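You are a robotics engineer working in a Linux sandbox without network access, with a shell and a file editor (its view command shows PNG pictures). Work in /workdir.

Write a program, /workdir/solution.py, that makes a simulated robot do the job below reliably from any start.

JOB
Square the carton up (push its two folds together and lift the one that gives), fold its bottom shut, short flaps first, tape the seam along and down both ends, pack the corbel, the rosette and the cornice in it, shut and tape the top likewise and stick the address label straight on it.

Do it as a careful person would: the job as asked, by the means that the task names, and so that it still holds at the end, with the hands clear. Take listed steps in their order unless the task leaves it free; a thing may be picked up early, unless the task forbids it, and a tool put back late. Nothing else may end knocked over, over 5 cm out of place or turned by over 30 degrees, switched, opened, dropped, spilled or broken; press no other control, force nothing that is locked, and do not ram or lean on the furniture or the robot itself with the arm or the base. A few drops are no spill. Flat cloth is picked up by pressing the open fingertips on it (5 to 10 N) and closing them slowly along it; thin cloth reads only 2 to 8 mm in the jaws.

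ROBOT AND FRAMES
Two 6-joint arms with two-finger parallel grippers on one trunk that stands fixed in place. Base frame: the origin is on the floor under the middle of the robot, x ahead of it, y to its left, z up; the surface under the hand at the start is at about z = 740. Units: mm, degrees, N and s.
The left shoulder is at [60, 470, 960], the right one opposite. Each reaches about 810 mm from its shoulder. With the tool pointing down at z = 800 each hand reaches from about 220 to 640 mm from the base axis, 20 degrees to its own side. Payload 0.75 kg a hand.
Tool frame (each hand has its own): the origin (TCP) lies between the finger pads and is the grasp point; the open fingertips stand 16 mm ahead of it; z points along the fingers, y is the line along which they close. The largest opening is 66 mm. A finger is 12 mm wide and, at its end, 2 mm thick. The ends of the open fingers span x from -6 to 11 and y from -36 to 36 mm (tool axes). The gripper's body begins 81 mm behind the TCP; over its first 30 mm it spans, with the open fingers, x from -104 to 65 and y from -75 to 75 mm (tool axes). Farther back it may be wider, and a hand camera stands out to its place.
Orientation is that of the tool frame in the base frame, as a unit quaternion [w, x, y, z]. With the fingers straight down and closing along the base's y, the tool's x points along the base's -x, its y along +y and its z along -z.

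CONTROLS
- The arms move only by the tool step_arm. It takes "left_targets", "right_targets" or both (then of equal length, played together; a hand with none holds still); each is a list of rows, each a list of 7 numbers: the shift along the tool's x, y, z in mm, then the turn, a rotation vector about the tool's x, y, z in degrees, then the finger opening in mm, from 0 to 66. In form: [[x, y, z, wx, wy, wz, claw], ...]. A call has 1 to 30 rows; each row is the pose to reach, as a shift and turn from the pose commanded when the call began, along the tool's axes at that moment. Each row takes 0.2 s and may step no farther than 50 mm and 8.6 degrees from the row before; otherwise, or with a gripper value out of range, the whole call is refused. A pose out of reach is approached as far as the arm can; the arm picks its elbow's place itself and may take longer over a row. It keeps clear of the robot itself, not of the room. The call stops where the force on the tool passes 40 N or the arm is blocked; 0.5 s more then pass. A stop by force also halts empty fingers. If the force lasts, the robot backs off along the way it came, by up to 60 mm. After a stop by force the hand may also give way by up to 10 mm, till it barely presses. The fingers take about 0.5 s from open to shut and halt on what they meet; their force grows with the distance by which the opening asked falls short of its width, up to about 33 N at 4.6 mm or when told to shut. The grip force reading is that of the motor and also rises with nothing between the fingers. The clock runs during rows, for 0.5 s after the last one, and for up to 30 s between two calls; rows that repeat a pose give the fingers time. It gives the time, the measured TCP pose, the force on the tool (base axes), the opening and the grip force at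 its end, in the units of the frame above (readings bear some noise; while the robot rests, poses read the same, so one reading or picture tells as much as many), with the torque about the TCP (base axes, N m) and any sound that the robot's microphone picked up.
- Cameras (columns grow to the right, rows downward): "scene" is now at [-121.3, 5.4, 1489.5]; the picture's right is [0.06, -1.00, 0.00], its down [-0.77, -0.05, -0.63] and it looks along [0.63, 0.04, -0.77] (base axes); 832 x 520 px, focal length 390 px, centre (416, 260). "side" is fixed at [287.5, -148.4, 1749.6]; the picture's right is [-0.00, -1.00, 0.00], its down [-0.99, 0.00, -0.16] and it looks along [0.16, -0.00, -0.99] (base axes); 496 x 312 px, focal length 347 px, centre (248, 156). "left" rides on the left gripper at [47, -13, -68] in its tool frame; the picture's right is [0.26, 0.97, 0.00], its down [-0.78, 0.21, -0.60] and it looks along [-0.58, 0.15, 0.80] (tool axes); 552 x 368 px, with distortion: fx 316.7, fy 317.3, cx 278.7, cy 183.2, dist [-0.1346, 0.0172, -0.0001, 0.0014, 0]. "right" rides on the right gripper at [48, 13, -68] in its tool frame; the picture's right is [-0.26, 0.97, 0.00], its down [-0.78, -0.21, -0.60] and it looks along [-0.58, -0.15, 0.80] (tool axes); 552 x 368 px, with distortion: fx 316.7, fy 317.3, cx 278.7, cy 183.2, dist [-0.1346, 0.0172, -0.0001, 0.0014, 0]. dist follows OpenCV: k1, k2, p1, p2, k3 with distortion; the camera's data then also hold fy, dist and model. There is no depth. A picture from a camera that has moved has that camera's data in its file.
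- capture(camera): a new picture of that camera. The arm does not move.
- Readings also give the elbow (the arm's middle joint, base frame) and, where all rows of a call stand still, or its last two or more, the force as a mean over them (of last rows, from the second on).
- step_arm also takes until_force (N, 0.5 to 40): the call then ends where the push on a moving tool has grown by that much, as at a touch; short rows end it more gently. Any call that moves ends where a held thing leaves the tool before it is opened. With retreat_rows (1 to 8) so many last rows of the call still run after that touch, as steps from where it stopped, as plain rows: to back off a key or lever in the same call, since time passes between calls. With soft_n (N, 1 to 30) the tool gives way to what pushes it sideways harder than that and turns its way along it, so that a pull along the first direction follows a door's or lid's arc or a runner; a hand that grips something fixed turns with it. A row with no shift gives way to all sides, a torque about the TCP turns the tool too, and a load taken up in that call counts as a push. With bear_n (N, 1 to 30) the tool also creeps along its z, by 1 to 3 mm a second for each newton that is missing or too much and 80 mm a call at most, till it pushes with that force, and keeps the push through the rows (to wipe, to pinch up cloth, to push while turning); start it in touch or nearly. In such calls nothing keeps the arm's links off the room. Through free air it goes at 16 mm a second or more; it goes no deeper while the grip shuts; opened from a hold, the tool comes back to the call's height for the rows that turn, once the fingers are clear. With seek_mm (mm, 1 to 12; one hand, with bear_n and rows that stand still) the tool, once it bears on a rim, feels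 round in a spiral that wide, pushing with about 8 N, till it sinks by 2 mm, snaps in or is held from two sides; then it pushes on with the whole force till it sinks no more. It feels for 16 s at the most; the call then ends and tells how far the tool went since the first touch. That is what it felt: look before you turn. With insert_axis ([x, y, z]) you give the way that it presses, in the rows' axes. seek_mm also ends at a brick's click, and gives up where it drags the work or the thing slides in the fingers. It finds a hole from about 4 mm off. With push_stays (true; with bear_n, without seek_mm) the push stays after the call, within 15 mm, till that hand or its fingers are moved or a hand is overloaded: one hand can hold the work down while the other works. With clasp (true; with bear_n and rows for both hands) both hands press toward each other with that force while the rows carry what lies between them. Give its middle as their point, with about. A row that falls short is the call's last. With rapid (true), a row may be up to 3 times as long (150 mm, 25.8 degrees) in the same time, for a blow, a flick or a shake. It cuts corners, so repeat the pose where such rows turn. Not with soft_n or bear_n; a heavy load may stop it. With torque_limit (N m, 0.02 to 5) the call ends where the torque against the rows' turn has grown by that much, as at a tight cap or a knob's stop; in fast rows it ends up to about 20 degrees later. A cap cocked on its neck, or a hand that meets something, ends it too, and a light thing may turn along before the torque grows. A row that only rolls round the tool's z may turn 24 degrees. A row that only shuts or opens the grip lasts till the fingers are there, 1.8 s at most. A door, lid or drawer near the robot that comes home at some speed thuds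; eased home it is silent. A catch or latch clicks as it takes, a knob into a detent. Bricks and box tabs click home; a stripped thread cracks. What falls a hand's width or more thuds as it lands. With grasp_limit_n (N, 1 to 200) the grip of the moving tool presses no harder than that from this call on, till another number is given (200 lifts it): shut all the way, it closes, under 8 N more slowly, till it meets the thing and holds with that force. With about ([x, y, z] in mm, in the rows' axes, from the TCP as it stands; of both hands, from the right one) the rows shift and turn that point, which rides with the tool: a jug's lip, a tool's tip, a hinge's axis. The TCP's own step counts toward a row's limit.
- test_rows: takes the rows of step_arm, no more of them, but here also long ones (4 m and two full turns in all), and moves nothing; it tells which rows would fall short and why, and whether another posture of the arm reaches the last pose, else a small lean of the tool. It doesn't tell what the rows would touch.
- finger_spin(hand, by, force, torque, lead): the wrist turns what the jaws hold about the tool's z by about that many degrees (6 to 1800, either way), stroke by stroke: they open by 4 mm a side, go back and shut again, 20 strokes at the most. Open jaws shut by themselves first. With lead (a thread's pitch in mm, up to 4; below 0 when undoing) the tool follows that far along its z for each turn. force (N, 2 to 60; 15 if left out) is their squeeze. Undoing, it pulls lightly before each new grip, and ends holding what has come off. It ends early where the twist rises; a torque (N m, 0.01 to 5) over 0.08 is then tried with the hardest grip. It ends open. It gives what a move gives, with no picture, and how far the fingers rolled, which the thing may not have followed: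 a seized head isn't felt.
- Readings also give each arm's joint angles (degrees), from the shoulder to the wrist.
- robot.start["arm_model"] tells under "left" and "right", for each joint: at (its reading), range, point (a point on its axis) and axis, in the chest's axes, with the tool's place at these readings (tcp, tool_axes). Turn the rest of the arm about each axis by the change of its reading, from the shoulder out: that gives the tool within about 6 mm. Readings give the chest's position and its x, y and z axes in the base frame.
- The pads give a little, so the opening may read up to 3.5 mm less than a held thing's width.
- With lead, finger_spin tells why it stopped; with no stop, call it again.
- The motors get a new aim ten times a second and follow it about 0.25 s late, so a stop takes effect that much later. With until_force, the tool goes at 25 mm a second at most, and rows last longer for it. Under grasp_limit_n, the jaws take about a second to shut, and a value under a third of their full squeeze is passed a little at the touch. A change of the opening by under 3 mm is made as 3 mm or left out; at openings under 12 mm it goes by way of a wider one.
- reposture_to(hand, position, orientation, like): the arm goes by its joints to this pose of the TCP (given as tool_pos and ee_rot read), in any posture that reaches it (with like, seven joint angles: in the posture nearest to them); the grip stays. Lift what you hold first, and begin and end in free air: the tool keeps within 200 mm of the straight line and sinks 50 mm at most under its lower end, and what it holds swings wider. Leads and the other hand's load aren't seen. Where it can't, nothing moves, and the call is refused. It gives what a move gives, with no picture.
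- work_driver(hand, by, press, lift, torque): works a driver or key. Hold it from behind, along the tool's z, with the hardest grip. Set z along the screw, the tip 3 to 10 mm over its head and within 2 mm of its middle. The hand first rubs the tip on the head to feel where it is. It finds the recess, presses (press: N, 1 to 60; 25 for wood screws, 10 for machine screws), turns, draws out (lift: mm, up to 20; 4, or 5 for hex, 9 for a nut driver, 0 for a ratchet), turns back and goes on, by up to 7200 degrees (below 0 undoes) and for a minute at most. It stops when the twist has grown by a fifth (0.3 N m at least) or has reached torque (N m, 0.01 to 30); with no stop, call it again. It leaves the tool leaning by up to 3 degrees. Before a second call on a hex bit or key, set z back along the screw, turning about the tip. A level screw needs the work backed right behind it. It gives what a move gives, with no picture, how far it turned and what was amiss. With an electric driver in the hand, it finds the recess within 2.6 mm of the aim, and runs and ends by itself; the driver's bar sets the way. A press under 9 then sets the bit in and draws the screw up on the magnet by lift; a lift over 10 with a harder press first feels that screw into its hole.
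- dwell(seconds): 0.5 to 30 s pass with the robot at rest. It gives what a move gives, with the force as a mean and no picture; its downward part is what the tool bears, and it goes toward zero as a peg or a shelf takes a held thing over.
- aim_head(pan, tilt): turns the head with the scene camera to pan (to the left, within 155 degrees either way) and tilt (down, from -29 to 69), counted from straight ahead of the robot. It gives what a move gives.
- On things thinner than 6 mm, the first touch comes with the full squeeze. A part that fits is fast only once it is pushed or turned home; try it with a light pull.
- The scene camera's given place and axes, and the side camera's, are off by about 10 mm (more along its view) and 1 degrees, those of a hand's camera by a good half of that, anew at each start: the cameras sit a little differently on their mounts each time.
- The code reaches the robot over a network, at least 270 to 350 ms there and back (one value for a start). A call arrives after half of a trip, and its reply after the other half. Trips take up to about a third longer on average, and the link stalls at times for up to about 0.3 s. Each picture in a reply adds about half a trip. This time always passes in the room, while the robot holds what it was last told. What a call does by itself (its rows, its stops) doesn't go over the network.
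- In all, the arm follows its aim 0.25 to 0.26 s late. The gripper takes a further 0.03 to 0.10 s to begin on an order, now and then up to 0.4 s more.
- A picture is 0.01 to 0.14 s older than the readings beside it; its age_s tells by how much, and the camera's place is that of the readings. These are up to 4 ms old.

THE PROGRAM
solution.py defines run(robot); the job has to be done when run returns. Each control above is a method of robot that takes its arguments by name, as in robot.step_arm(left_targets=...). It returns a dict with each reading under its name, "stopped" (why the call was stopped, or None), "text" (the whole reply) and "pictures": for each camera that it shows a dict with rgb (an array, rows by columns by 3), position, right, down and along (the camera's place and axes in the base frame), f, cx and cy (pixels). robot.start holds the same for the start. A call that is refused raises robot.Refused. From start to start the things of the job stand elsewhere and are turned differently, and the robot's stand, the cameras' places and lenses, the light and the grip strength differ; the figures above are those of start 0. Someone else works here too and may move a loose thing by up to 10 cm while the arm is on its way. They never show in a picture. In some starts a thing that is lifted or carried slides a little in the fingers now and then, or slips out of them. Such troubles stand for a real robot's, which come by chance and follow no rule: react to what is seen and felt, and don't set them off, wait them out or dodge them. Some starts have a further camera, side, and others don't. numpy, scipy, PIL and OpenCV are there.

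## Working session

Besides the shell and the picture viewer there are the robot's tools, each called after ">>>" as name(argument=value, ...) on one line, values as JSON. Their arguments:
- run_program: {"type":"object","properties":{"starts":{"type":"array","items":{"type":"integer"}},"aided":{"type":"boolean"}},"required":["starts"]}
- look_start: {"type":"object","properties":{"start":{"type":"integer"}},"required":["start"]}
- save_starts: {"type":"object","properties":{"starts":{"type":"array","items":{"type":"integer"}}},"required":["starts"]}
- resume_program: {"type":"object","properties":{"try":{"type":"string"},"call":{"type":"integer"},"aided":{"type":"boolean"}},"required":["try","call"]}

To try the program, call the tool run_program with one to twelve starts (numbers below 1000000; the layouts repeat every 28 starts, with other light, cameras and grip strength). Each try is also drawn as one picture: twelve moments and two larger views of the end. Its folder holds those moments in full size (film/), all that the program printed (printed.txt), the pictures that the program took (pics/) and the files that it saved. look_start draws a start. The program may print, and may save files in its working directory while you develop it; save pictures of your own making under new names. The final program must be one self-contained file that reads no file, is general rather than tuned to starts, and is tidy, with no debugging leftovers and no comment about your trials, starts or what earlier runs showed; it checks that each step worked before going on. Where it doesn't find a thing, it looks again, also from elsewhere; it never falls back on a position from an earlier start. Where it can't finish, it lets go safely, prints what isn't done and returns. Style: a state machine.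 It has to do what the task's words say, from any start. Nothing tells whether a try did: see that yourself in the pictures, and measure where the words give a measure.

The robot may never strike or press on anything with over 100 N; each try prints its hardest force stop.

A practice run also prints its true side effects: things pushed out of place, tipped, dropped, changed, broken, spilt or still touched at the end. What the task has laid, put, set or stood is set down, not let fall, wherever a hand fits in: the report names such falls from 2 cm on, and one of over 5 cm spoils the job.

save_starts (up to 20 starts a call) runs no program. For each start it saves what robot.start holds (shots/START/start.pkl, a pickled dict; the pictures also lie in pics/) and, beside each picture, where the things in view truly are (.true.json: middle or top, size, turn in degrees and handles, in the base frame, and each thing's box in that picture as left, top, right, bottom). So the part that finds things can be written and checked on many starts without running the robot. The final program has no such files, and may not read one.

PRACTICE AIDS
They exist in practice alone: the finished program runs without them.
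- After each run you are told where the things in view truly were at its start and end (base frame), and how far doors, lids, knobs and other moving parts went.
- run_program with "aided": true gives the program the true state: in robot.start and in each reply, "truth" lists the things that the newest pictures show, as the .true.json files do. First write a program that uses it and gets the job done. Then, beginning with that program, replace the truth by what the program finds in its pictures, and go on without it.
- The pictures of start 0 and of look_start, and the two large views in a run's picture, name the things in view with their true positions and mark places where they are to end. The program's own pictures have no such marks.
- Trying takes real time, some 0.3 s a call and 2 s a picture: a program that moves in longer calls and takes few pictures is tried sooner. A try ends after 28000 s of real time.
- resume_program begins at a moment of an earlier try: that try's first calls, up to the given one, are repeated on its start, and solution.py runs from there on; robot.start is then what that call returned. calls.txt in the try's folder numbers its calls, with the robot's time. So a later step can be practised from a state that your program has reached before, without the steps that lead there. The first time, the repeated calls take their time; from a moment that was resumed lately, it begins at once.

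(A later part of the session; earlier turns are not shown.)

```bash
cd /workdir && cat src/rig.py src/space.py src/ways.py src/shapes.py
```

```text
SAG = vec(0.0, 1.8, 1.2, 2.5, 1.8, 0.0)
FRICTION = vec(0.12, 0.55, 0.55, 0.25, 0.3, 0.2)
STIFFNESS = np.radians(vec(75.0, 130.0, 160.0, 30.0, 60.0, 20.0))


class Trouble(Exception):
    """A step did not work."""


class Arm:
    """One arm: where it is meant to be, what it was told, where it reads, and how its joints give."""

    def __init__(self, hand):
        self.hand = hand
        self.play, self.run, self.nudge = np.zeros(6), np.zeros(6), np.zeros(6)
        self.give = np.c_[SAG, FRICTION, np.zeros((6, 2))]
        self.doubt = np.array([np.diag([(0.3 * s) ** 2, (0.5 * f) ** 2, (0.4 * s) ** 2, 0.04])
                               for s, f in zip(SAG, FRICTION)])
        self.grip, self.load, self.push, self.point = 66.0, 0.0, np.zeros(3), np.zeros(3)
        self.bias, self.cargo = np.zeros(6), np.zeros((0, 3))
        self.reading = self.at = self.told = self.want = self.q = self.q_want = None
        self.force = self.moment = self.opening = self.squeeze = None

    def read(self, reply):
        h = self.hand
        self.reading = pose(reply[h + "_tool_pos"], from_quat(reply[h + "_ee_rot"]))
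        self.at = nudged(self.reading, self.bias)
        self.q = np.delete(np.array(reply[h + "_joint angles"], float), 2)
        q = inverse(h, self.reading, self.q)
        if q is not None and np.abs(q - self.q).max() < 1.0:
            self.q = q
        self.force, self.moment = np.array(reply[h + "_ft_force"]), np.array(reply[h + "_moment"])
        self.opening, self.squeeze = reply[h + "_opening"], reply[h + "_grasp_force"]

    def correct(self, bias):
        """Takes a new estimate of the twist from the read pose of the tool to its true one."""
        self.want, self.at, self.bias = nudged(self.as_read(self.want), bias), nudged(self.reading, bias), bias

    def as_read(self, T):
        return nudged(T, -self.bias)

    def rest_here(self, told=None):
        self.told, self.want, self.q_want = self.reading if told is None else told, self.at, self.q.copy()
        self.play[:] = self.run[:] = 0
        self.keep_order()
        self.doubt[:, 3, 3] += (FRICTION + 0.1) ** 2

    def terms(self, q):
        lever = -jacobian(self.hand, q)[2]
        return np.c_[lever, -self.play, lever * self.load, np.ones(6)]

    def lead(self, q):
        """By how much each joint's command has to differ from its angle."""
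        return self.push @ jacobian(self.hand, q, self.point)[:3] / STIFFNESS - (self.terms(q) * self.give).sum(1)

    def keep_order(self, change=0.0):
        q = inverse(self.hand, self.told, self.q_want)
        if q is not None:
            self.nudge = np.clip(q + change - self.q_want - self.lead(self.q_want), -3, 3)

    def check(self, path):
        q = self.q_want
        for T in path:
            q = inverse(self.hand, self.as_read(T), q)
            if margin(q) < 0:
                raise Trouble(f"the {self.hand} hand cannot reach {np.round(tip_of(T))}")

    def order(self, T):
        """The command that makes the soft joints come to rest at T."""
        q = inverse(self.hand, self.as_read(T), self.q_want)
        dq = q - self.q_want
        self.play = np.clip(self.play + dq / 0.2, -1, 1)
        self.run = np.where(dq * self.run >= 0, self.run + dq, dq)
        self.nudge *= math.exp(-np.abs(dq[:3]).max() / 1.5 - np.abs(dq[3:]).max() / 4.0)
        self.want, self.q_want = T, q
        return forward(self.hand, q + self.lead(q) + self.nudge)[0]

    def learn(self):
        """After a move through free air: a Kalman step on each joint's sag and friction."""
        q = inverse(self.hand, self.told, self.q)
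        if q is None:
            return
        for j, x in enumerate(self.terms(self.q_want)):
            if abs(self.run[j]) > 1.0:
                P = self.doubt[j]
                P[3, 3] += 0.01
                gain = P @ x / (x @ P @ x + (0.03 if j < 3 else 0.1))
                self.give[j] += gain * np.clip(self.q[j] - q[j] - x @ self.give[j], -1.5, 1.5)
                P -= np.outer(gain, x @ P)
        self.give[:, 1] = np.clip(self.give[:, 1], 0.3 * FRICTION, 2.5 * FRICTION)
        self.run[:] = 0
        self.keep_order()

    def trim(self):
        """Changes the command by the distance between the wanted and the read pose."""
        error = self.q_want - self.q
        error[np.abs(error) < 0.08] = 0
        play = np.where((error * self.play > 0.5 * np.abs(error)) | (error == 0), self.play, 0.7 * np.sign(error))
        change = 0.9 * error + self.give[:, 1] * (play - self.play)
        self.play = play
        self.keep_order(change)


class Rig:
    """Moves both arms along paths of base-frame poses."""

    def __init__(self, robot):
        self.robot = robot
        self.left, self.right = Arm("left"), Arm("right")
        self.arms = {"left": self.left, "right": self.right}
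        self.clock, self.reply, self.sounds = 0.0, None, []
        self.read(robot.start)
        for arm in self.arms.values():
            arm.rest_here()

    def read(self, reply):
        for arm in self.arms.values():
            arm.read(reply)
        self.clock, self.reply = reply["clock"], reply
        self.sounds += [word for line in reply.get("text", "").splitlines() if line.startswith("heard:")
                        for word in line[6:].replace(",", " ").split()]

    def other(self, hand):
        return self.right if hand == "left" else self.left

    def look(self, camera):
        return Camera(self.robot.capture(camera=camera)["pictures"][camera])

    def wait(self, seconds):
        self.read(self.robot.dwell(seconds=seconds))

    def move(self, left=None, right=None, speed=150.0, grips=None, hold=0, **options):
        """Runs through the poses given for each hand (lists of equal length); tells why it stopped."""
        paths = {h: [p] if isinstance(p, np.ndarray) else list(p)
                 for h, p in (("left", left), ("right", right)) if p is not None}
        for h, g in (grips or {}).items():
            self.arms[h].grip = g
        step, twist = min(speed * 0.2, 36.0), min(max(speed * 0.045, 2.0), 6.0)
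        rows = {h: [] for h in paths}
        for k in range(max(len(p) for p in paths.values())):
            legs = {h: (p[min(k, len(p)) - 1] if k else self.arms[h].want, p[min(k, len(p) - 1)])
                    for h, p in paths.items()}
            n = max(1, math.ceil(max(max(d / step, a / twist) for d, a in (gap(*leg) for leg in legs.values()))))
            for h, leg in legs.items():
                rows[h] += [blend(*leg, (i + 1) / n) for i in range(n)]
        for h in rows:
            self.arms[h].check(rows[h])
            rows[h] += rows[h][-1:] * hold
        count = len(next(iter(rows.values())))
        size = math.ceil(count / math.ceil(count / 28))
        for i in range(0, count, size):
            stop = self.send({h: r[i:i + size] for h, r in rows.items()}, options)
            if stop:
                return stop
        return None

    def send(self, rows, options):
        orders = {h: [self.arms[h].order(T) for T in r] for h, r in rows.items()}
        jumps = [gap(self.arms[h].told, o[0]) for h, o in orders.items()]
        extra = math.ceil(max(max(d / 48.0, a / 8.3) for d, a in jumps)) - 1
        targets = {}
        for h, o in orders.items():
            arm = self.arms[h]
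            o[:0] = [blend(arm.told, o[0], (i + 1) / (extra + 1)) for i in range(extra)]
            steps = [inv(arm.told) @ T for T in o]
            targets[h + "_targets"] = [[*D[:3, 3].tolist(), *rotvec(D[:3, :3]).tolist(), float(arm.grip)] for D in steps]
        self.read(self.robot.step_arm(**targets, **options))
        stop = self.reply["stopped"]
        for h, o in orders.items():
            arm = self.arms[h]
            if h + " hand out of reach" in self.reply["text"]:
                stop = stop or "out of reach"
                arm.rest_here(forward(h, arm.q + arm.lead(arm.q))[0])
            elif not self.reply["stopped"] and "bear_n" not in options:
                arm.told = o[-1]
            elif stop and "row's line" in self.reply["text"]:
                line = [blend(A, B, s) for A, B in zip([arm.told] + o, o) for s in np.linspace(0, 1, 6)]
                arm.rest_here(min(line, key=lambda T: np.dot(gap(T, arm.reading), (1.0, 0.5))))
            else:
                arm.rest_here()
        if stop and "now the measured one" in self.reply["text"]:
            for arm in self.arms.values():
                arm.rest_here()
        return stop

    def settle(self, *hands, within=1.5, rounds=3):
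        """Trims the commands till the hands read where they are meant to be."""
        for _ in range(rounds):
            off = [h for h in hands if np.dot(gap(self.arms[h].at, self.arms[h].want), (1.0, 1.0)) > within + 0.5]
            if not off:
                return
            for h in off:
                self.arms[h].trim()
            self.send({h: [self.arms[h].want] * 2 for h in off}, {})

    def go(self, left=None, right=None, within=1.5, **options):
        """A move through free air that ends where it is meant to."""
        stop = self.move(left, right, **options)
        if stop:
            raise Trouble(f"a move was stopped: {stop}")
        hands = [h for h, p in (("left", left), ("right", right)) if p is not None]
        for h in hands:
            self.arms[h].learn()
        self.settle(*hands, within=within)

    def touch(self, hand, T, push, reach=12.0):
        """Goes to T and on along the push till the tool stops following; then it bears there with that push."""
        arm, way = self.arms[hand], unit(push)
        arm.push = np.asarray(push, float)
        for beyond in np.arange(0.0, reach + 0.1, 3.0):
            if self.move(**{hand: shifted(T, beyond * way)}, speed=40, hold=1):
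                return True
            lag = (arm.want[:3, 3] - arm.at[:3, 3]) @ way
            if lag > 1.5:
                play = arm.play.copy()
                arm.order(shifted(arm.want, -lag * way))
                arm.play = play
                self.move(**{hand: arm.want})
                return True
        return False

    def press(self, hand, T, force):
        """Feels for the surface under the fingertips at about T, and bears down on it."""
        arm = self.arms[hand]
        self.touch(hand, T, -6 * EZ)
        for push in (force, force - 3, force - 6):
            arm.push = -push * EZ
            if not self.move(**{hand: arm.want}, hold=1):
                return

    def bear(self, paths, force):
        """Comes down on the first pose of each hand's path and presses on along the rest of it."""
        self.move(**{h: [p[0] @ pose(-3 * EZ)] * 6 + p[1:] for h, p in paths.items()}, speed=50, bear_n=force)

    def fingers(self, hand, opening, **options):
        self.arms[hand].grip = opening
        self.read(self.robot.step_arm(**{hand + "_targets": [[0.0] * 6 + [float(opening)]] * 2}, **options))
        if self.reply["stopped"] and "now the measured one" in self.reply["text"]:
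            for arm in self.arms.values():
                arm.rest_here()
        return self.arms[hand].opening


TABLE, DECK = 740.0, 833.0


def cs(degrees):
    return math.cos(math.radians(degrees)), math.sin(math.radians(degrees))


def tip(point, R):
    """The tool pose that has the middle between the fingertips at a point."""
    return pose(np.asarray(point, float) - 16.0 * R[:, 2], R)


def tip_of(T):
    return T[:3, 3] + 16.0 * T[:3, 2]


def raised(T, height):
    return shifted(T, height * EZ)


def heading_of(T):
    return math.degrees(math.atan2(T[1, 0], T[0, 0]))


def placed(x, y, z, heading):
    return pose(vec(x, y, z), turn(EZ, heading))


def bearing(hand, point):
    d = point - shoulder(hand)
    return math.degrees(math.atan2(d[1], d[0]))


def lattice(x, y, z, step=19.0):
    """Points on the faces of a box."""
    axes = [np.linspace(a, b, max(2, math.ceil(abs(b - a) / step) + 1)) for a, b in (x, y, z)]
    P = np.stack(np.meshgrid(*axes, indexing="ij"), -1).reshape(-1, 3)
    return P[((P == P.min(0)) | (P == P.max(0))).any(1)]


BODY = np.vstack([lattice((-22, 22), (-75, 75), (-135, -81)), lattice((-104, -66), (-24, 24), (-137, -98)),
                  lattice((28, 65), (-28, 28), (-100, -60)), lattice((-32, 32), (-32, 32), (-225, -135), 32.0)])


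def fingers_at(opening):
    """Points on the outer corners of both fingers, in the tool frame."""
    return np.array([(a * (6 + 0.3 * d), b * (opening / 2 + 2 + 0.27 * d), 16.0 - d)
                     for d in (0, 8, 16, 30, 45, 60, 80) for a in (-1, 0, 1) for b in (-1, 1)])


def clearance(points, solids):
    """For each set of points, its least distance from the solids."""
    return np.min([(points @ s.normals.T - s.offsets).max(-1).min(-1) for s in solids], axis=0)


def swing(angle, radius, off):
    """How far inward of its hinge and how high a point is that stands off the outer face of a folding flap."""
    c, s = cs(angle)
    return radius * s - off * c, radius * c + off * s


class Frame:
    """Coordinates on a thing: s along its heading, n to the left of that, z up from a level on it."""

    def __init__(self, foot, level=0.0):
        self.heading = heading_of(foot)
        self.T = placed(*(foot[:3, 3] + level * EZ), self.heading)

    def point(self, s, n, z):
        return apply(self.T, vec(s, n, z))

    def vector(self, s, n, z):
        return self.T[:3, :3] @ vec(s, n, z)

    def tip(self, s, n, z, heading=0.0, lean=0.0, roll=0.0, tilt=0.0):
        """Fingertips at a point; a tilt tips the fingers to the left of their heading."""
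        h = self.heading + heading
        return tip(self.point(s, n, z), turn(vec(*cs(h), 0), tilt) @ aim(h, lean, roll))


def by_joints(arm, start, end):
    """The path on which the joints turn evenly from one posture to another."""
    n = math.ceil(np.abs((end - start) * vec(2, 2, 1.5, 1, 1, 1)).max() / 5.01 + 1e-6)
    return [nudged(forward(arm.hand, start + (end - start) * s)[0], arm.bias) for s in np.linspace(0, 1, n + 1)[1:]]


def around(hand, A, B):
    """The two level paths round the shoulder on which the tool turns about the vertical, and little else."""
    S, M = shoulder(hand), B[:3, :3] @ A[:3, :3].T
    yaw = math.degrees(math.atan2(M[1, 0] - M[0, 1], M[0, 0] + M[1, 1]))
    rest = rotvec(turn(EZ, -yaw) @ M)
    ends = [vec(np.hypot(*(T[:2, 3] - S[:2])), bearing(hand, T[:3, 3]), T[2, 3]) for T in (A, B)]
    for yaw in (yaw, yaw - math.copysign(360, yaw)):
        path, steps = [], max(gap(A, B)[0] / 28, abs(yaw) / 5.8, np.linalg.norm(rest) / 5.8, 1)
        for u in np.linspace(0, 1, math.ceil(steps) + 1)[1:]:
            r, a, z = ends[0] * (1 - u) + ends[1] * u
            path.append(pose(vec(*(S[:2] + r * vec(*cs(a))), z), turn(EZ, yaw * u) @ from_rotvec(rest * u) @ A[:3, :3]))
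        yield path


def stretch(arm, T):
    """How far the wrist is from the shoulder."""
    T = arm.as_read(T)
    return np.linalg.norm(T[:3, 3] - HAND * T[:3, 2] - shoulder(arm.hand))


def at_ease(arm, T):
    """Whether the arm reaches T with its wrist bent down and with room to give."""
    if stretch(arm, T) > 590:
        return False
    q = posture(arm.hand, arm.as_read(T))
    return margin(q) > 6 and q[4] > 18


def easiest(arm, point):
    """The fingertips at a point, leaning away from the shoulder no more than the arm's length asks."""
    for lean in range(12, 50):
        T = tip(point, aim(bearing(arm.hand, point), lean))
        if stretch(arm, T) < 575 + 0.3 * lean:
            return T
    raise Trouble(f"the {arm.hand} hand cannot reach {np.round(point)}")


def lifted(arm, T, height):
    """A pose raised, and drawn toward the shoulder where the arm would else be too short."""
    T = raised(T, height)
    wrist = T[:3, 3] - HAND * T[:3, 2] - shoulder(arm.hand)
    over = math.hypot(*wrist[:2]) - math.sqrt(max(580 ** 2 - wrist[2] ** 2, 1))
    return shifted(T, -max(over, 0) * unit(wrist * (1, 1, 0))) if height > 0 else T


class Ways:
    """Takes a hand through free air, round the room, the things that the eyes know of and the other arm."""

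    def __init__(self, rig, eyes):
        self.rig, self.eyes, self.edge, self.back = rig, eyes, 190.0, 655.0

    def obstacles(self, hand, but=None):
        room = [block((self.edge, 1100), (-800, 1100), (500, TABLE)), block((-200, -90), (-70, 70), (800, 1600)),
                block((self.back, 1100), (-320, 1100), (TABLE, TABLE + 340)), block((-200, 1100), (-900, -700), (0, 2000)),
                block((self.edge + 90, 1100), (270, 1100), (TABLE, TABLE + 70))]
        return room + self.eyes.blockers(but) + (arm_solids(self.rig.other(hand), 0.0) if hand else [])

    def room(self, hand, poses, opening, solids, fingers=True):
        """The distance of the hand and what it holds from the solids at each pose."""
        points = np.vstack([BODY, fingers_at(opening), self.rig.arms[hand].cargo]) if fingers else BODY
        return clearance(np.array([apply(T, points) for T in poses]), solids)

    def routes(self, arm, T, end):
        """Paths from where the arm is to the posture end at T, the low ones first."""
        hand, heights = arm.hand, [tip_of(P)[2] for P in (arm.want, T)]
        level = max(heights) - np.array(heights)
        for lifts in (level, level + 45, np.zeros(2), level + 90, level + 150, level + 220, level * 0 + 60):
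            A, B = (lifted(arm, P, lift) for P, lift in zip((arm.want, T), lifts))
            up, down = dense([arm.want, A], 28), dense([T, B], 28)
            (m0, rise), (m1, fall) = (follow(hand, map(arm.as_read, p), q) for p, q in ((up, arm.q_want), (down, end)))
            if min(m0, m1) > 0:
                for path in around(hand, A, B):
                    least, angles = follow(hand, map(arm.as_read, path), rise[-1])
                    if least > 2 and np.abs(angles[-1] - fall[-1]).max() < 1:
                        yield up + path + down[-2::-1] + [T]
                yield up + by_joints(arm, rise[-1], fall[-1]) + down[-2::-1] + [T]

    def transit(self, hand, T, grip=None, speed=170.0, within=1.5):
        """Goes to T on the lowest way that is free."""
        arm = self.rig.arms[hand]
        self.eyes.relax(hand)
        opening, solids, end = max(arm.opening, grip or 0), self.obstacles(hand), posture(hand, arm.as_read(T))
        if margin(end) < 0:
            raise Trouble(f"the {hand} hand cannot reach {np.round(tip_of(T))}")
        best, way = -np.inf, None
        for path in self.routes(arm, T, end):
            path = [arm.want] + path
            room = self.room(hand, path, opening, solids)
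            run = np.cumsum([0] + [np.dot(gap(A, B), (1, 2)) for A, B in zip(path, path[1:])])
            spare = (room - np.minimum(32, np.minimum(room[0] + 0.15 * run, room[-1] + 0.15 * (run[-1] - run)))).min()
            if spare > best + 3:
                best, way = spare, path[1:]
            if best > -8:
                break
        if best < -26:
            raise Trouble(f"there is no free way for the {hand} hand")
        self.rig.go(**{hand: way}, speed=speed, within=within, grips={} if grip is None else {hand: grip})


WARM, PALE, PINK, DARK = (1.0, 0.0, -0.8), (0.5, 0.3, 0.2), (1.2, -0.6, -0.3), (-0.33, -0.34, -0.33)


def finger_solids(opening, grow=0.0, length=70.0):
    def ring(side, d):
        x0, x1 = -1.75 - 0.354 * d - grow, 7.78 + 0.203 * d + grow
        inner, outer = opening / 2 - 1.09 + 0.096 * d - grow, opening / 2 + 0.4 + 0.43 * d + grow
        return [(x, side * y, 16.0 - d) for x, y in ((x0, inner), (x1, inner), (x1, outer), (x0, outer))]
    return [Solid(ring(side, -grow), ring(side, length)) for side in (-1, 1)]


def extruded(profile, y):
    return Solid(*[[(x, side, z) for x, z in profile] for side in y])


CORBEL = Shape([block((-42.5, -34), (-24, 24), (0, 50)),
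                extruded([(-34, 0), (-5, 0), (-5, 37), (-17, 46.5), (-26, 46), (-34, 42)], (-21, 21)),
                extruded([(-5, 0), (10, 0), (10, 28), (-5, 37)], (-21, 21)),
                extruded([(10, 0), (42.5, 0), (42.5, 19), (30, 24), (10, 28)], (-21, 21))], PALE, doubt=0.6)
CORNICE = Shape([block((-55, 55), (-22, 22), (0, 18.5)), block((-54.5, 54.5), (5, 22), (18.5, 34))]
                + [block((x - 6.5, x + 6.5), (-14.5, 5), (18.5, 29)) for x in range(-42, 43, 21)], WARM)
ROSETTE = Shape([block((-26, 26), (-26, 26), (0, 21))], PINK)
FLAT = Shape([block((-48, 48), (-30, 181.5), (0, 3)), block((-124, 124), (-27, 177), (0, 3)),
              block((-120, 120), (-177, -33), (0, 3)), block((-44, 44), (30, 181.5), (6, 9)),
              block((-120, 120), (33, 178), (6, 9)), block((-48, 48), (-180.5, 30), (7.5, 10.5)),
              block((-124, 124), (-177, 28), (7.5, 10.5))], WARM, 0.3)
LABEL = Shape([block((-38, 38), (-57, 57), (-0.3, 0))], PALE, 0.0)
FEEDER = block((-62, 62), (-36, 88), (-75, -2))
HANDLE = [(24, -16), (38, -16), (42, -12), (42, 12), (38, 16), (24, 16), (20, 12), (20, -12)]
GUN = Shape([drum(-104.5, 58, 54, (-24, 24), 24), Solid(*[[(x, y, z) for y, z in HANDLE] for x in (-296, -164)]),
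             drum(0, 0, 12, (-24, 24), 10)], (1.0, -0.4, -0.6), 0.4, 0.3)
ITEMS = {"corbel": CORBEL, "rosette": ROSETTE, "cornice": CORNICE}
ROBOT_DECK = block((-130, 190), (-700, 700), (790, DECK - 1))
UPRIGHT, SHUT = (0, 0, 0, 0), (90, 90, 90, 90)


def carton(upper, lower, skew=0.0):
    """The opened carton about its middle. For each end, the angles of its flaps at -s, +s, +n and -n."""
    solids = []
    for k, (heading, out, wide, high) in enumerate(((180, 105, 75, 44), (0, 105, 75, 44), (90, 75, 105, 48), (-90, 75, 105, 48))):
        wall = pose(out * vec(*cs(heading), 0), turn(EZ, heading))
        solids.append(block((-1.5, 1.5), (-wide - 1.5, wide + 1.5), (-high, high)).moved(wall))
        for end, angle in ((1, upper[k]), (-1, lower[k])):
            flap = block((-1.5, 1.5), (3 - wide, wide - 3), (0, 76 * end))
            solids.append(flap.moved(wall @ pose(end * high * EZ, turn(EY, -end * angle))))
    shear = np.eye(4)
    shear[:2, 1] = cs(skew)[::-1]
    return Shape([s.moved(shear) for s in solids], WARM, 0.5, 0.3)


def arm_solids(arm, grow=7.0):
    joints = forward(arm.hand, arm.q)[1]
    boxes = (((-22, 22), (-75, 75), (-135, -81)), ((-105, 0), (-25, 25), (-149, -98)),
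             ((0, 65), (-28, 28), (-100, -59)), ((-35, 35), (-38, 38), (-233, -135)))
    hand = [block(*[(a - grow, b + grow) for a, b in box]) for box in boxes] + finger_solids(arm.opening, 0.6 * grow, 95.0)
    return [rod(joints[0] - 130 * EZ, joints[0], 63 + grow), rod(joints[0], joints[2], 68 + grow),
            rod(joints[2], joints[3], 48 + grow)] + [s.moved(arm.at) for s in hand]
```

```bash
cd /workdir && cat src/eyes.py src/dev.py; cat tmp/dry.py; cat mk.sh lg.sh v.sh
```

```text
# How each thing's colour differs from the table's: mean and spread of brightness, red over green, green over blue.
TINTS = {"carton": [((0.35, 0.22, 0.38), (0.5, 0.12, 0.17))], "corbel": [((0.85, -0.05, 0.0), (0.3, 0.13, 0.16))],
         "rosette": [((0.6, 0.24, 0.04), (0.35, 0.09, 0.13))], "cornice": [((0.3, 0.2, 0.72), (0.55, 0.13, 0.2))],
         "gun": [((-0.35, 1.0, 0.23), (0.6, 0.25, 0.2)), ((-0.05, 0.46, 0.95), (0.6, 0.15, 0.25))],
         "label": [((0.85, 0.03, 0.08), (0.35, 0.15, 0.16))]}
# Each thing's shape, the headings at which its plan is tried, and the turns that the plan does not tell apart.
SOUGHT = {"carton": (FLAT, range(-45, 50, 5), (0,)), "gun": (GUN, range(0, 360, 10), (0,)),
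          "cornice": (CORNICE, range(0, 180, 12), (0, 180)), "rosette": (ROSETTE, range(0, 90, 15), (0,)),
          "corbel": (CORBEL, range(0, 180, 12), (0, 180)), "label": (LABEL, range(-135, -40, 10), (0,))}


def lever(d):
    """Turns a twist about one point into the same motion about a point that lies d from it."""
    A = np.eye(6)
    A[:3, 3:] = np.radians(np.cross(np.eye(3), d)).T
    return A


def along(R):
    return np.kron(np.eye(2), R)


def lying(shift, angle, height=0.7):
    """The covariance of a thing that lies level."""
    return np.diag(vec(shift, shift, height, 0.3, 0.3, angle) ** 2)


class Chart:
    """A level of the work area as a view shows it from above, in colours that count from the table's."""

    STEP = 4.0

    def __init__(self, view, z, blockers):
        self.xs, self.ys = np.arange(-40.0, 800.0, self.STEP), np.arange(-720.0, 300.0, self.STEP)
        self.points = np.stack([*np.meshgrid(self.xs, self.ys, indexing="ij"), np.full((len(self.xs), len(self.ys)), z)], -1)
        camera, eye = view.camera, view.camera.T[:3, 3]
        rays = self.points.reshape(-1, 3) - eye
        clear = (nearest(blockers, eye, rays) > 1) & (rays @ camera.T[:3, 2] > 0.5 * np.linalg.norm(rays, axis=1))
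        self.seen = (camera.sample(self.points, view.free) > 0.5) & clear.reshape(self.points.shape[:2])
        tints = camera.sample(self.points, view.log) @ np.float32([[1 / 3, 1, 0], [1 / 3, -1, 1], [1 / 3, 0, -1]])
        x, y = self.points[..., 0], self.points[..., 1]
        table = tints[self.seen & (x > 300) & (x < 660) & (y > -250)]
        table = table if len(table) > 50 else tints.reshape(-1, 3)
        usual = np.median(table[table[:, 2] <= np.percentile(table[:, 2], 40)], axis=0)
        for _ in range(4):
            usual = np.average(table, 0, np.exp(-0.5 * (((table - usual) / (0.4, 0.08, 0.1)) ** 2).sum(1)) + 1e-12)
        self.tints = tints - usual

    def likeness(self, name):
        return np.max([np.exp(-0.3 * (((self.tints - m) / s) ** 2).sum(-1)) for m, s in TINTS[name]], axis=0)

    def near_edge(self):
        """Where the table begins: a step in brightness all along it, or else under the robot's deck."""
        seen = self.seen[6:] & self.seen[:-6] & (self.ys > -600)
        step = self.tints[6:, :, 0] - self.tints[:-6, :, 0]
        rise = [np.percentile(s[k], 35) if k.sum() > 40 and x < 420 else 0.0 for x, s, k in zip(self.xs[3:], step, seen)]
        return self.xs[3 + np.argmax(np.convolve(rise, np.ones(5), "same"))] if max(rise) > 0.35 else 190.0

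    def places(self, name, shape, headings, count=5):
        """Where, and how turned, the shape's plan covers the thing's colour best, with none of it around."""
        like = np.float32((self.likeness(name) - 0.3) * self.seen)
        corners = np.vstack([s.corners for s in shape.solids])[:, :2]
        half = int(np.linalg.norm(corners, axis=1).max() / self.STEP) + 6
        scores = []
        for heading in headings:
            plan = np.zeros((2 * half + 1,) * 2, np.uint8)
            for s in shape.at(placed(0, 0, 0, heading)):
                cv2.fillConvexPoly(plan, cv2.convexHull(np.int32(np.rint(s.corners[:, 1::-1] / self.STEP)) + half), 1)
            ring = cv2.dilate(plan, np.ones((11, 11), np.uint8)) - cv2.dilate(plan, np.ones((3, 3), np.uint8))
            inside, around_it = [cv2.filter2D(image, -1, np.float32(k / k.sum()), borderType=cv2.BORDER_CONSTANT)
                                 for image, k in ((like, plan), (np.maximum(like, 0), ring))]
            scores.append(inside - 0.8 * around_it)
        best, turned = np.max(scores, axis=0), np.argmax(scores, axis=0)
        for _ in range(count):
            i, j = np.unravel_index(np.argmax(best), best.shape)
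            if best[i, j] > 0.03:
                yield self.xs[i], self.ys[j], headings[turned[i, j]], float(best[i, j])
            best[max(i - 10, 0):i + 11, max(j - 10, 0):j + 11] = -1


class Eyes:
    """One Kalman filter for where the things are and for how far the cameras and hands are off."""

    SLOTS = ("scene", "left", "right", "glance", "carton", "corbel", "rosette", "cornice", "gun", "label")

    def __init__(self, rig):
        self.rig, self.places, self.shapes, self.mounts, self.view = rig, {}, {}, {}, None
        self.slot = {name: slice(6 * i, 6 * i + 6) for i, name in enumerate(self.SLOTS)}
        self.errors = {name: np.zeros(6) for name in self.SLOTS[:4]}
        self.P = np.eye(6 * len(self.SLOTS))
        self.reset("scene", np.diag(vec(9, 9, 14, 1.0, 1.0, 1.0) ** 2))
        for hand in SIDE:
            self.reset(hand, np.diag(vec(3, 3, 3.5, 3, 3, 3) ** 2))

    def reset(self, name, covariance):
        k = self.slot[name]
        self.P[k], self.P[:, k] = 0, 0
        self.P[k, k] = covariance

    def expect(self, name, T, covariance, shape=None):
        self.places[name], self.shapes[name] = T, shape or self.shapes[name]
        self.reset(name, covariance)

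    def loosen(self, name, covariance):
        self.P[self.slot[name], self.slot[name]] += covariance

    def forget(self, name):
        self.places.pop(name, None)

    def relax(self, hand):
        """Drops the part of a hand's correction that holds only near its last look."""
        self.rig.arms[hand].correct(self.errors[hand])

    def calibrate(self, hand, camera):
        """Finds where a hand's camera sits from how it sees the open fingers."""
        arm = self.rig.arms[hand]
        camera.T = inv(arm.reading) @ camera.T
        eye = pose(camera.T[:3, 3])
        fingers = Shape([s.moved(inv(eye)) for s in finger_solids(arm.opening)], DARK, 0.0)
        fit = Fit(View(camera), fingers, eye, np.diag(vec(5, 4, 6, 0.4, 0.4, 0.4) ** 2))
        self.mounts[hand] = eye @ inv(fit.T) @ camera.T
        return fit.quality > 0.7

    def glance(self, source):
        """Takes a picture and masks the robot in it."""
        camera, arms = self.rig.look(source), self.rig.arms
        hiding = [s for hand, arm in arms.items() if hand != source for s in arm_solids(arm)]
        self.source, self.errors["glance"] = source, np.zeros(6)
        self.reset("glance", np.diag((vec(3, 3, 2.5, 0.6, 0.6, 0.5) * (1.0 if source in arms else 0.2)) ** 2))
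        if source in arms:
            self.relax(source)
            camera.T = arms[source].at @ self.mounts[source]
            hiding += [s.moved(arms[source].at) for s in finger_solids(arms[source].opening, 1.5, 85.0)]
        self.mounted = camera.T
        self.place_camera(camera)
        self.view = View(camera, hiding)

    def place_camera(self, camera):
        error = self.errors[self.source] + self.errors["glance"]
        if self.source in SIDE:
            arm = self.rig.arms[self.source]
            arm.correct(error)
            camera.T = arm.at @ self.mounts[self.source]
        else:
            camera.T = self.mounted @ nudged(np.eye(4), error)

    def sensitivity(self, name):
        """How the twist by which a thing appears off depends on each error."""
        H, p = np.zeros((6, len(self.P))), self.places[name][:3, 3]
        if self.source in SIDE:
            A = lever(p - self.rig.arms[self.source].at[:3, 3])
        else:
            A = lever(p - self.view.camera.T[:3, 3]) @ along(self.view.camera.T[:3, :3])
        H[:, self.slot[name]], H[:, self.slot[self.source]], H[:, self.slot["glance"]] = np.eye(6), -A, -A
        return H

    def blockers(self, but=None):
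        others = {name: T for name, T in self.places.items() if name != but}
        fixed = [ROBOT_DECK] + [FEEDER.moved(T) for name, T in others.items() if name == "label"]
        return fixed + [s for name, T in others.items() for s in self.shapes[name].at(T)]

    def fit(self, name, draws=3000):
        H = self.sensitivity(name)
        spread = H @ self.P @ H.T + np.diag(vec(1, 1, 1, 0.3, 0.3, 0.5) ** 2)
        return Fit(self.view, self.shapes[name], self.places[name], spread, self.blockers(name), draws)

    def take(self, name, fit):
        H, noise = self.sensitivity(name), np.diag(vec(0.8, 0.8, 0.8, 0.4, 0.4, 0.5) ** 2)
        gain = self.P @ H.T @ np.linalg.inv(np.eye(6) + fit.known @ (H @ self.P @ H.T + noise))
        change = gain @ (fit.known + np.linalg.inv(fit.spread)) @ fit.twist
        self.P -= gain @ fit.known @ H @ self.P
        self.P = (self.P + self.P.T) / 2
        for key in self.errors:
            self.errors[key] = self.errors[key] + change[self.slot[key]]
        for key in self.places:
            self.places[key] = nudged(self.places[key], change[self.slot[key]])
        self.place_camera(self.view.camera)

    def spot(self, name, quality=0.48, widely=True):
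        """Whether the last picture shows a thing about where it is expected; its place is then refined."""
        fit, sure = self.fit(name), self.P.copy()
        if widely and fit.quality < 0.7 and fit.count > 5:
            self.loosen(name, lying(9, 4, 1.5))
            wide = self.fit(name, 5000)
            if wide.quality > max(fit.quality + 0.05, quality) and wide.count > fit.count:
                fit = wide
            else:
                self.P = sure
        found = fit.quality > quality and fit.count > 14
        if found:
            self.take(name, fit)
        return found

    def look(self, source, *names):
        self.glance(source)
        return [name for name in names if name in self.places and self.spot(name)]

    def align(self, hand, name):
        """Corrects a hand's place by a thing whose own place is known, if its camera shows enough of it."""
        self.glance(hand)
        return self.spot(name, 0.5, False)

    def search(self, name, foot):
        """Looks for a thing all over the last picture, with its origin at the height foot."""
        shape, headings, turns = SOUGHT[name]
        self.forget(name)
        top = foot + 0.75 * max(s.corners[:, 2].max() for s in shape.solids)
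        blockers, fits = self.blockers(), []
        for x, y, heading, score in Chart(self.view, top, blockers).places(name, shape, headings):
            for extra in turns:
                fit = Fit(self.view, shape, placed(x, y, foot, heading + extra), lying(7, 7, 8), blockers, 1000)
                fits.append((fit.score + score, fit))
            if max(f.quality for _, f in fits) > 0.7:
                break
        if fits:
            fit = max(fits, key=lambda f: f[0])[1]
            eye, p = self.view.camera.T[:3, 3], fit.T[:3, 3]
            p = eye + (p - eye) * (foot - eye[2]) / (p[2] - eye[2])
            self.expect(name, placed(*p, heading_of(fit.T)), lying(8, 5), shape)
            if self.spot(name, 0.7 if name == "label" else 0.62):
                return True
        self.forget(name)
        return False


import pickle, os, time, sys, glob, traceback
from PIL import Image, ImageDraw
np.set_printoptions(precision=1, suppress=True, linewidth=200)
_LOG = open('log.txt', 'w')
def say(*a):
    print(*a, file=_LOG, flush=True)
def ints(v): return '(' + ' '.join(str(int(round(x))) for x in v) + ')'

class Spy:
    """Counts calls and keeps the newest truth."""
    def __init__(self, robot, n=0):
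        self.r, self.n, self.start, self.Refused = robot, n, robot.start, robot.Refused
        self.truth = {}
        self.note(robot.start)
    def note(self, rep):
        for t in rep.get('truth') or []:
            self.truth[t['name']] = dict(t, n=self.n)
    def __getattr__(self, name):
        def f(**kw):
            self.n += 1
            rep = getattr(self.r, name)(**kw)
            self.note(rep)
            if 'bear_n' in kw: say('   bear', rep['text'].split('left joints allow')[-1][-330:].replace('\n', ' | '))
            if rep.get('stopped'): say('   STOP', self.n, [l[:95] for l in rep['text'].split('\n') if 'stopped' in l], where())
            for l in rep['text'].split('\n'):
                if 'sound' in l or 'heard' in l and 'rip' not in l or 'short' in l: say('   ', self.n, l[:200], where())
            return rep
        return f
def where():
    return ' '.join(f'{f.name}:{f.lineno}' for f in traceback.extract_stack() if JOB0 < f.lineno < JOB1 and f.filename == HERE and f.name != 'step')
HERE = where.__code__.co_filename
_src = open(HERE).read().split('\n')
JOB0 = [i for i, l in enumerate(_src) if l.startswith('REST = ')][0]; JOB1 = [i for i, l in enumerate(_src) if l.startswith('import pickle, os')][0]

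def carton_state(spy):
    t = spy.truth
    c = t.get('carton', {})
    s = f"c{ints(c.get('centre',[]))} y{c.get('yaw')} t{c.get('tilt')}{'' if c.get('n')==spy.n else '?'} "
    k = 'carton left wall'
    if k in t: s += f"L={t[k]['now']:.0f}{'' if t[k]['n']==spy.n else '?'} "
    for e in ('bottom', 'top'):
        s += e[0] + '['
        for w in ('left', 'right', 'front', 'back'):
            k = f'carton {w} {e} flap'
            s += (f"{t[k]['now']:.0f}{'' if t[k]['n']==spy.n else '?'} " if k in t else '- ')
        s = s[:-1] + '] '
    return s

def show(rig, tag, cams=('scene',)):
    for c in cams: rig.look(c)
    say(f'#{rig.robot.n} {tag}:', carton_state(rig.robot), '|', *[f"{h[0]} e{ints(a.at[:3,3]-a.want[:3,3])} F{ints(a.force)}" for h, a in rig.arms.items()])

def true_place(spy, name, T, shape):
    t = spy.truth; key = {'gun': 'red tape gun', 'label': 'address label', 'address': 'address label'}.get(name, name)
    if key not in t: return None
    a = t[key]; old = '' if a['n'] == spy.n else '?'
    if name == 'carton':
        if shape is FLAT: return vec(*(vec(*a['centre'][:2]) + 75 * vec(*cs(a['yaw']))), 740), wrap(a['yaw'] + 90 - heading_of(T)), old
        b = t.get('carton back wall')
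        if b is None: return None
        return (vec(*a['centre']) + b['centre']) / 2, wrap(a['yaw'] - heading_of(T), 180), old + ('' if b['n'] == spy.n else '?')
    if name == 'gun': G = gun_true(spy, T); return G[:3, 3], gap(G, T)[1], old
    return vec(*a['centre'][:2], a['foot_top_z'][0] + (key == 'address label')), wrap(a['yaw'] - heading_of(T), 90 if name == 'rosette' else 360), old

_fit, _spot, _glance = Eyes.fit, Eyes.spot, Eyes.glance
OV = {}
def fit_logged(self, name, *a):
    f = _fit(self, name, *a)
    if not a or f.quality > OV['fit'].quality + 0.05: OV['fit'] = f
    return f
def spot_logged(self, name, *a, **k):
    before = self.places[name]; ok = _spot(self, name, *a, **k); f = OV['fit']; T = self.places[name]; spy = self.rig.robot
    tr = true_place(spy, name, T, self.shapes[name])
    if len(f.outline.local) > 5:
        say(f"  {spy.n} {self.source[0]} {name} {'ok' if ok else 'NO'} q{f.quality:.2f} n{f.count:.0f} at{ints(T[:3,3])} h{heading_of(T):.0f} tw{ints(f.twist)}" + (f" err{ints(T[:3,3]-tr[0])} {-tr[1]:.0f}{tr[2]}" if tr else '') + (' ' + carton_state(spy) if name == 'carton' and self.shapes[name] is not FLAT else ''))
        d = ImageDraw.Draw(OV['im']); o = f.outline
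        o.place(T if ok else f.T); off, s, sh = f.view.edges(o, f.shape, 2)
        for p, k, e in zip(o.pixels + .5, s, off): d.rectangle([p[0]-.5, p[1]-.5, p[0]+.4, p[1]+.4], fill=((0, 255, 0) if ok else (255, 255, 0)) if k > .4 and abs(e) < 1.5 else (255, 0, 0))
        OV['im'].save(OV['name'], quality=90)
    return ok
def glance_logged(self, source):
    _glance(self, source)
    OV['im'] = Image.fromarray((255 * (self.view.camera.rgb / 255.) ** 0.7).astype(np.uint8)); OV['name'] = f'ov_{self.rig.robot.n:04d}_{source}.jpg'
    OV['im'].save(OV['name'], quality=90)
    pickle.dump((plain(self, {}), self.view.camera.__dict__, self.view.free > 0, self.rig.robot.truth), open(f'eye_{self.rig.robot.n:04d}.pkl', 'wb'))
Eyes.fit, Eyes.spot, Eyes.glance = fit_logged, spot_logged, glance_logged

def plain(o, memo):
    for k, v in globals().items():
        if v is o and isinstance(o, (Shape, Solid)): return ('__global', k)
    if isinstance(o, dict): return {k: plain(v, memo) for k, v in o.items()}
    if isinstance(o, list): return [plain(v, memo) for v in o]
    if type(o).__name__ in ('Spy', 'View', 'Fake'): return None
    if type(o).__name__ in globals() and hasattr(o, '__dict__'):
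        if id(o) in memo: return ('__ref', id(o))
        memo[id(o)] = 1
        return ('__obj', type(o).__name__, id(o), {k: plain(v, memo) for k, v in o.__dict__.items() if k != 'reply'})
    return o
def unplain(o, memo):
    if isinstance(o, dict): return {k: unplain(v, memo) for k, v in o.items()}
    if isinstance(o, list): return [unplain(v, memo) for v in o]
    if isinstance(o, tuple) and o and isinstance(o[0], str):
        if o[0] == '__global': return globals()[o[1]]
        if o[0] == '__ref': return memo[o[1]]
        if o[0] == '__obj':
            x = memo[o[2]] = object.__new__(globals()[o[1]]); x.__dict__.update(unplain(o[3], memo)); return x
    return o
def mark(job, name=None):
    n = job.rig.robot.n
    pickle.dump((plain(job, {}), job.rig.robot.truth), open(f'mark_{n:04d}.pkl', 'wb'))
    say(f'== {n} t{job.rig.clock:.0f} {name or job.state}')
def resume(robot, spec=None):
    """Finds the mark that matches the moment at which the program is started."""
    st = robot.start; found = []
    for f in sorted(glob.glob(f'/workdir/runs/{spec or "*"}*/mark_0*.pkl'))[::-1]:
        p, truth = pickle.load(open(f, 'rb')); r = p[3]['rig'][3]
        if abs(r['clock'] - st['clock']) < 4 and all(np.abs(r[h][3]['reading'][:3, 3] - st[h + '_tool_pos']).max() < 1.0 for h in SIDE):
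            found.append((abs(r['clock'] - st['clock']), -len(found), f, p, truth))
    _, _, f, p, truth = min(found, key=lambda x: (round(x[0], 1), -x[1]))
    job = unplain(p, {}); job.rig.robot = Spy(robot, int(f[-8:-4])); job.rig.robot.truth = {**truth, **job.rig.robot.truth}
    new = Job(Spy(robot))
    for a, b in ((job, new), (job.left, new.left), (job.right, new.right), (job.eyes, new.eyes), (job.ways, new.ways), (job.rig, new.rig)):
        for k, v in b.__dict__.items(): a.__dict__.setdefault(k, v)
    job.rig.read(st); say('resumed', f); return job
def drive(robot, until=None, spec=None, most=80):
    job = resume(robot, spec) if robot.start['clock'] > 1 else Job(Spy(robot))
    try:
        for _ in range(most):
            if job.state in (None, until) or not hasattr(job, job.state): break
            job.step(); job.rig.wait(0.5); mark(job)
    except Exception as e:
        say('TROUBLE', repr(e), ' '.join(f'{f.name}:{f.lineno}' for f in traceback.extract_tb(e.__traceback__)[2:]))
    say('bias', *[f'{h} {job.eyes.errors[h].round(1)}' for h in ('scene', 'left', 'right')], 'cpu', round(time.process_time()))
    return job
_take = Job.take
def take_logged(self, name, g):
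    say('  take', name, g.hand, 'end', g.end, 'shift', g.shift, 'askew', g.askew, 'lean', g.lean, 'tilt', g.tilt); r = _take(self, name, g)
    say('  opening', self.rig.arms[g.hand].opening); return r
Job.take = take_logged
_touch = Rig.touch
def touch_logged(self, hand, T, push, *a, **k):
    r = _touch(self, hand, T, push, *a, **k); arm = self.arms[hand]
    say('  touch', self.robot.n, hand, r, 'at-T', ints(arm.at[:3, 3] - T[:3, 3]), 'tip', ints(tip_of(arm.at)), 'bias', ints(arm.bias), 'F', ints(arm.force)); return r
Rig.touch = touch_logged
def gun_true(spy, guess):
    from scipy.optimize import least_squares
    t = spy.truth['red tape gun']; c = vec(*t['centre']); d = vec(*t['handles'][0]) - c
    def res(w):
        Rm = guess[:3, :3] @ from_rotvec(w); a = Rm[:, 0]
        return np.r_[Rm @ vec(-93.7, -17.7, 0) - d, 2 * (math.degrees(math.acos(np.clip(Rm[2, 2], -1, 1))) - t['tilt']),
                     2 * math.hypot(a[0], a[1]) * wrap(math.degrees(math.atan2(a[1], a[0])) - t['yaw']) * (abs(a[2]) < 0.9), 0.01 * w]
    return pose(c, guess[:3, :3] @ from_rotvec(least_squares(res, np.zeros(3)).x)) @ pose(vec(140.5, -49.5, 0))
def DEV_gun(job, rim, hold, st):
    rig = job.rig; rig.look('scene'); R = job.right; G = gun_true(rig.robot, R.at @ inv(hold)); k = inv(rim.T) @ G; g = inv(G) @ R.at
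    say(f'   {rig.robot.n} want{ints(st)} true{ints(k[:3,3]-3*EZ)} read{ints((inv(rim.T) @ R.at @ inv(hold))[:3,3]-3*EZ)} psi{math.degrees(math.atan2(k[0,0],-k[2,0])):.0f} hold{ints(g[:3,3])}{ints(rotvec(g[:3,:3]@aim(180).T))} op{R.opening}', rig.sounds, carton_state(rig.robot)[:22])
"""Kinematic dry run: exec this, then job=load(mark) or job=synth(...); run(job, state, until)."""
import pickle, traceback, sys, os
exec(open('/workdir/tmp/lib.py').read())
_s=open('/workdir/src/dev.py').read(); exec(_s[_s.index('def plain('):_s.index('def mark(')])
def ints(v): return '(' + ' '.join(str(int(round(x))) for x in v) + ')'
def DEV_gun(*a): pass
def DEV(*a,**k): pass
VERB=[1]; WORST={}
def here(): return ' '.join(f'{f.name}:{f.lineno}' for f in traceback.extract_stack() if f.filename=='<string>' and hasattr(Job,f.name) and f.name!='step')
def send(self, rows, options):
    info=[]
    for h,r in rows.items():
        a=self.arms[h]; st=0; q4=999; mg=999
        for T in r:
            a.order(T); st=max(st,stretch(a,T)); q4=min(q4,a.q_want[4]); mg=min(mg,margin(a.q_want))
        a.reading=a.as_read(a.want); a.at=a.want; a.q=a.q_want.copy(); a.told=a.reading; a.opening=max(a.grip,24 if a.grip==0 and a.hand=='right' else a.grip)
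        info.append((h,r,st,q4,mg))
    for h,r,st,q4,mg in info:
        a=self.arms[h]; pts=np.vstack([BODY,fingers_at(a.grip),a.cargo])
        o=clearance(np.array([apply(T,pts) for T in (r if len(rows)==1 else r[-1:])]),arm_solids(self.other(h),0.0)).min()
        c=clearance(np.array([apply(T,BODY) for T in r]),JOB[0].eyes.blockers()+[block((JOB[0].ways.edge,1100),(-800,800),(500,TABLE))]).min()
        bad=st>592 or q4<18 or mg<4 or o<12 or c<5
        if VERB[0]>1 or bad and VERB[0]: print('  ','!' if bad else ' ',h[0],len(r),'tip',ints(tip_of(a.want)),f'st{st:.0f} q4 {q4:.0f} m{mg:.0f} other{o:.0f} body{c:.0f}',here())
    self.clock+=0.2*len(r)+0.9; self.sounds+=['rip']; self.reply={'stopped':None,'text':''}
Rig.send=send
def fingers(self,hand,opening,**k):
    a=self.arms[hand]; a.grip=opening; a.opening=opening or WIDE[0]; return a.opening
WIDE=[24]
Rig.fingers=fingers; Rig.wait=lambda *a:None
def touch(self,hand,T,push,reach=12): self.arms[hand].push=np.asarray(push,float); self.move(**{hand:T}); return True
Rig.touch=touch
Eyes.glance=lambda self,s:None; Eyes.spot=lambda *a,**k:True
JOB=[None]
def load(f):
    job=unplain(pickle.load(open(f,'rb'))[0],{}); JOB[0]=job; job.rig.sounds=[]; job.rig.reply={}
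    for k,v in (('gun_home',None),): job.__dict__.setdefault(k,v)
    return job
def run(job,until=None,most=30):
    for _ in range(most):
        if job.state in (None,until) or not hasattr(job,job.state): break
        t=job.rig.clock; s=job.state
        try: job.state=getattr(job,job.state)()
        except Trouble as e: print('TROUBLE',e,[f'{f.name}:{f.lineno}' for f in traceback.extract_tb(e.__traceback__)[1:]]); return False
        if VERB[0]: print('==',s,f'{job.rig.clock-t:.0f}s')
    return True
#!/bin/bash
# experiment build: library + job + dev harness + stdin
cd /workdir; cat src/kin.py src/cam.py src/space.py src/fit.py src/shapes.py src/rig.py src/eyes.py src/ways.py src/job.py src/job2.py src/job3.py src/dev.py - > solution.py; python3 -m py_compile solution.py
#!/bin/bash
# lg.sh RUN [from-call] [exclude regex]: terse logs of a run
cd /workdir; for d in $(ls -d runs/${1}*); do echo "#### $d"; awk -v f=${2:-0} 'f==0{p=1} /^== /{if($2>=f)p=1} p||/TROUBLE|STOP/' $d/log.txt | grep -Ev "${3:-zzzz}" | cut -c1-${W:-190}; tail -3 $d/printed.txt; done
#!/bin/bash
# v.sh [pattern] [cols] [scale] [first] [last] [crop]: log and montage of the newest run (OV=1: overlays)
cd /workdir/tmp; rm -f m1.png; R=${RUN:+$(ls -d ../runs/$RUN* | tail -1)}; R=${R:-$(ls -d ../runs/* | tail -1)}; [ -z "$Q" ] && { cat $R/log.txt | grep -v "${X:-zzzz}" | cut -c1-${W:-200}; tail -5 $R/printed.txt; }
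python3 - "$R" "$@" <<'P'
import sys,glob,os,re
from PIL import Image
import numpy as np
from mont import mont
a=sys.argv[1:]+[None]*6
ov=os.environ.get('OV')
fs=[f for f in sorted(glob.glob(f'{a[0]}/ov_*.jpg' if ov else f'{a[0]}/pics/*.png')) if not os.path.basename(f).startswith('000_') and re.search(a[1] or '',os.path.basename(f))][int(a[4] or 0):int(a[5] or 999)]
ims=[]
for f in fs:
    im=Image.open(f).convert('RGB')
    if not ov: im=Image.fromarray((255*(np.array(im)/255.)**0.7).astype(np.uint8))
    if 'scene' in f: im=im.crop(eval(a[6]) if a[6] else (140,60,692,428))
    elif 'side' not in f: im=im.rotate(180)
    ims.append(im)
if ims: mont(ims,'m1.png',int(a[2] or 4),float(a[3] or 0.8),labels=[os.path.basename(f)[:-4] for f in fs])
P
```

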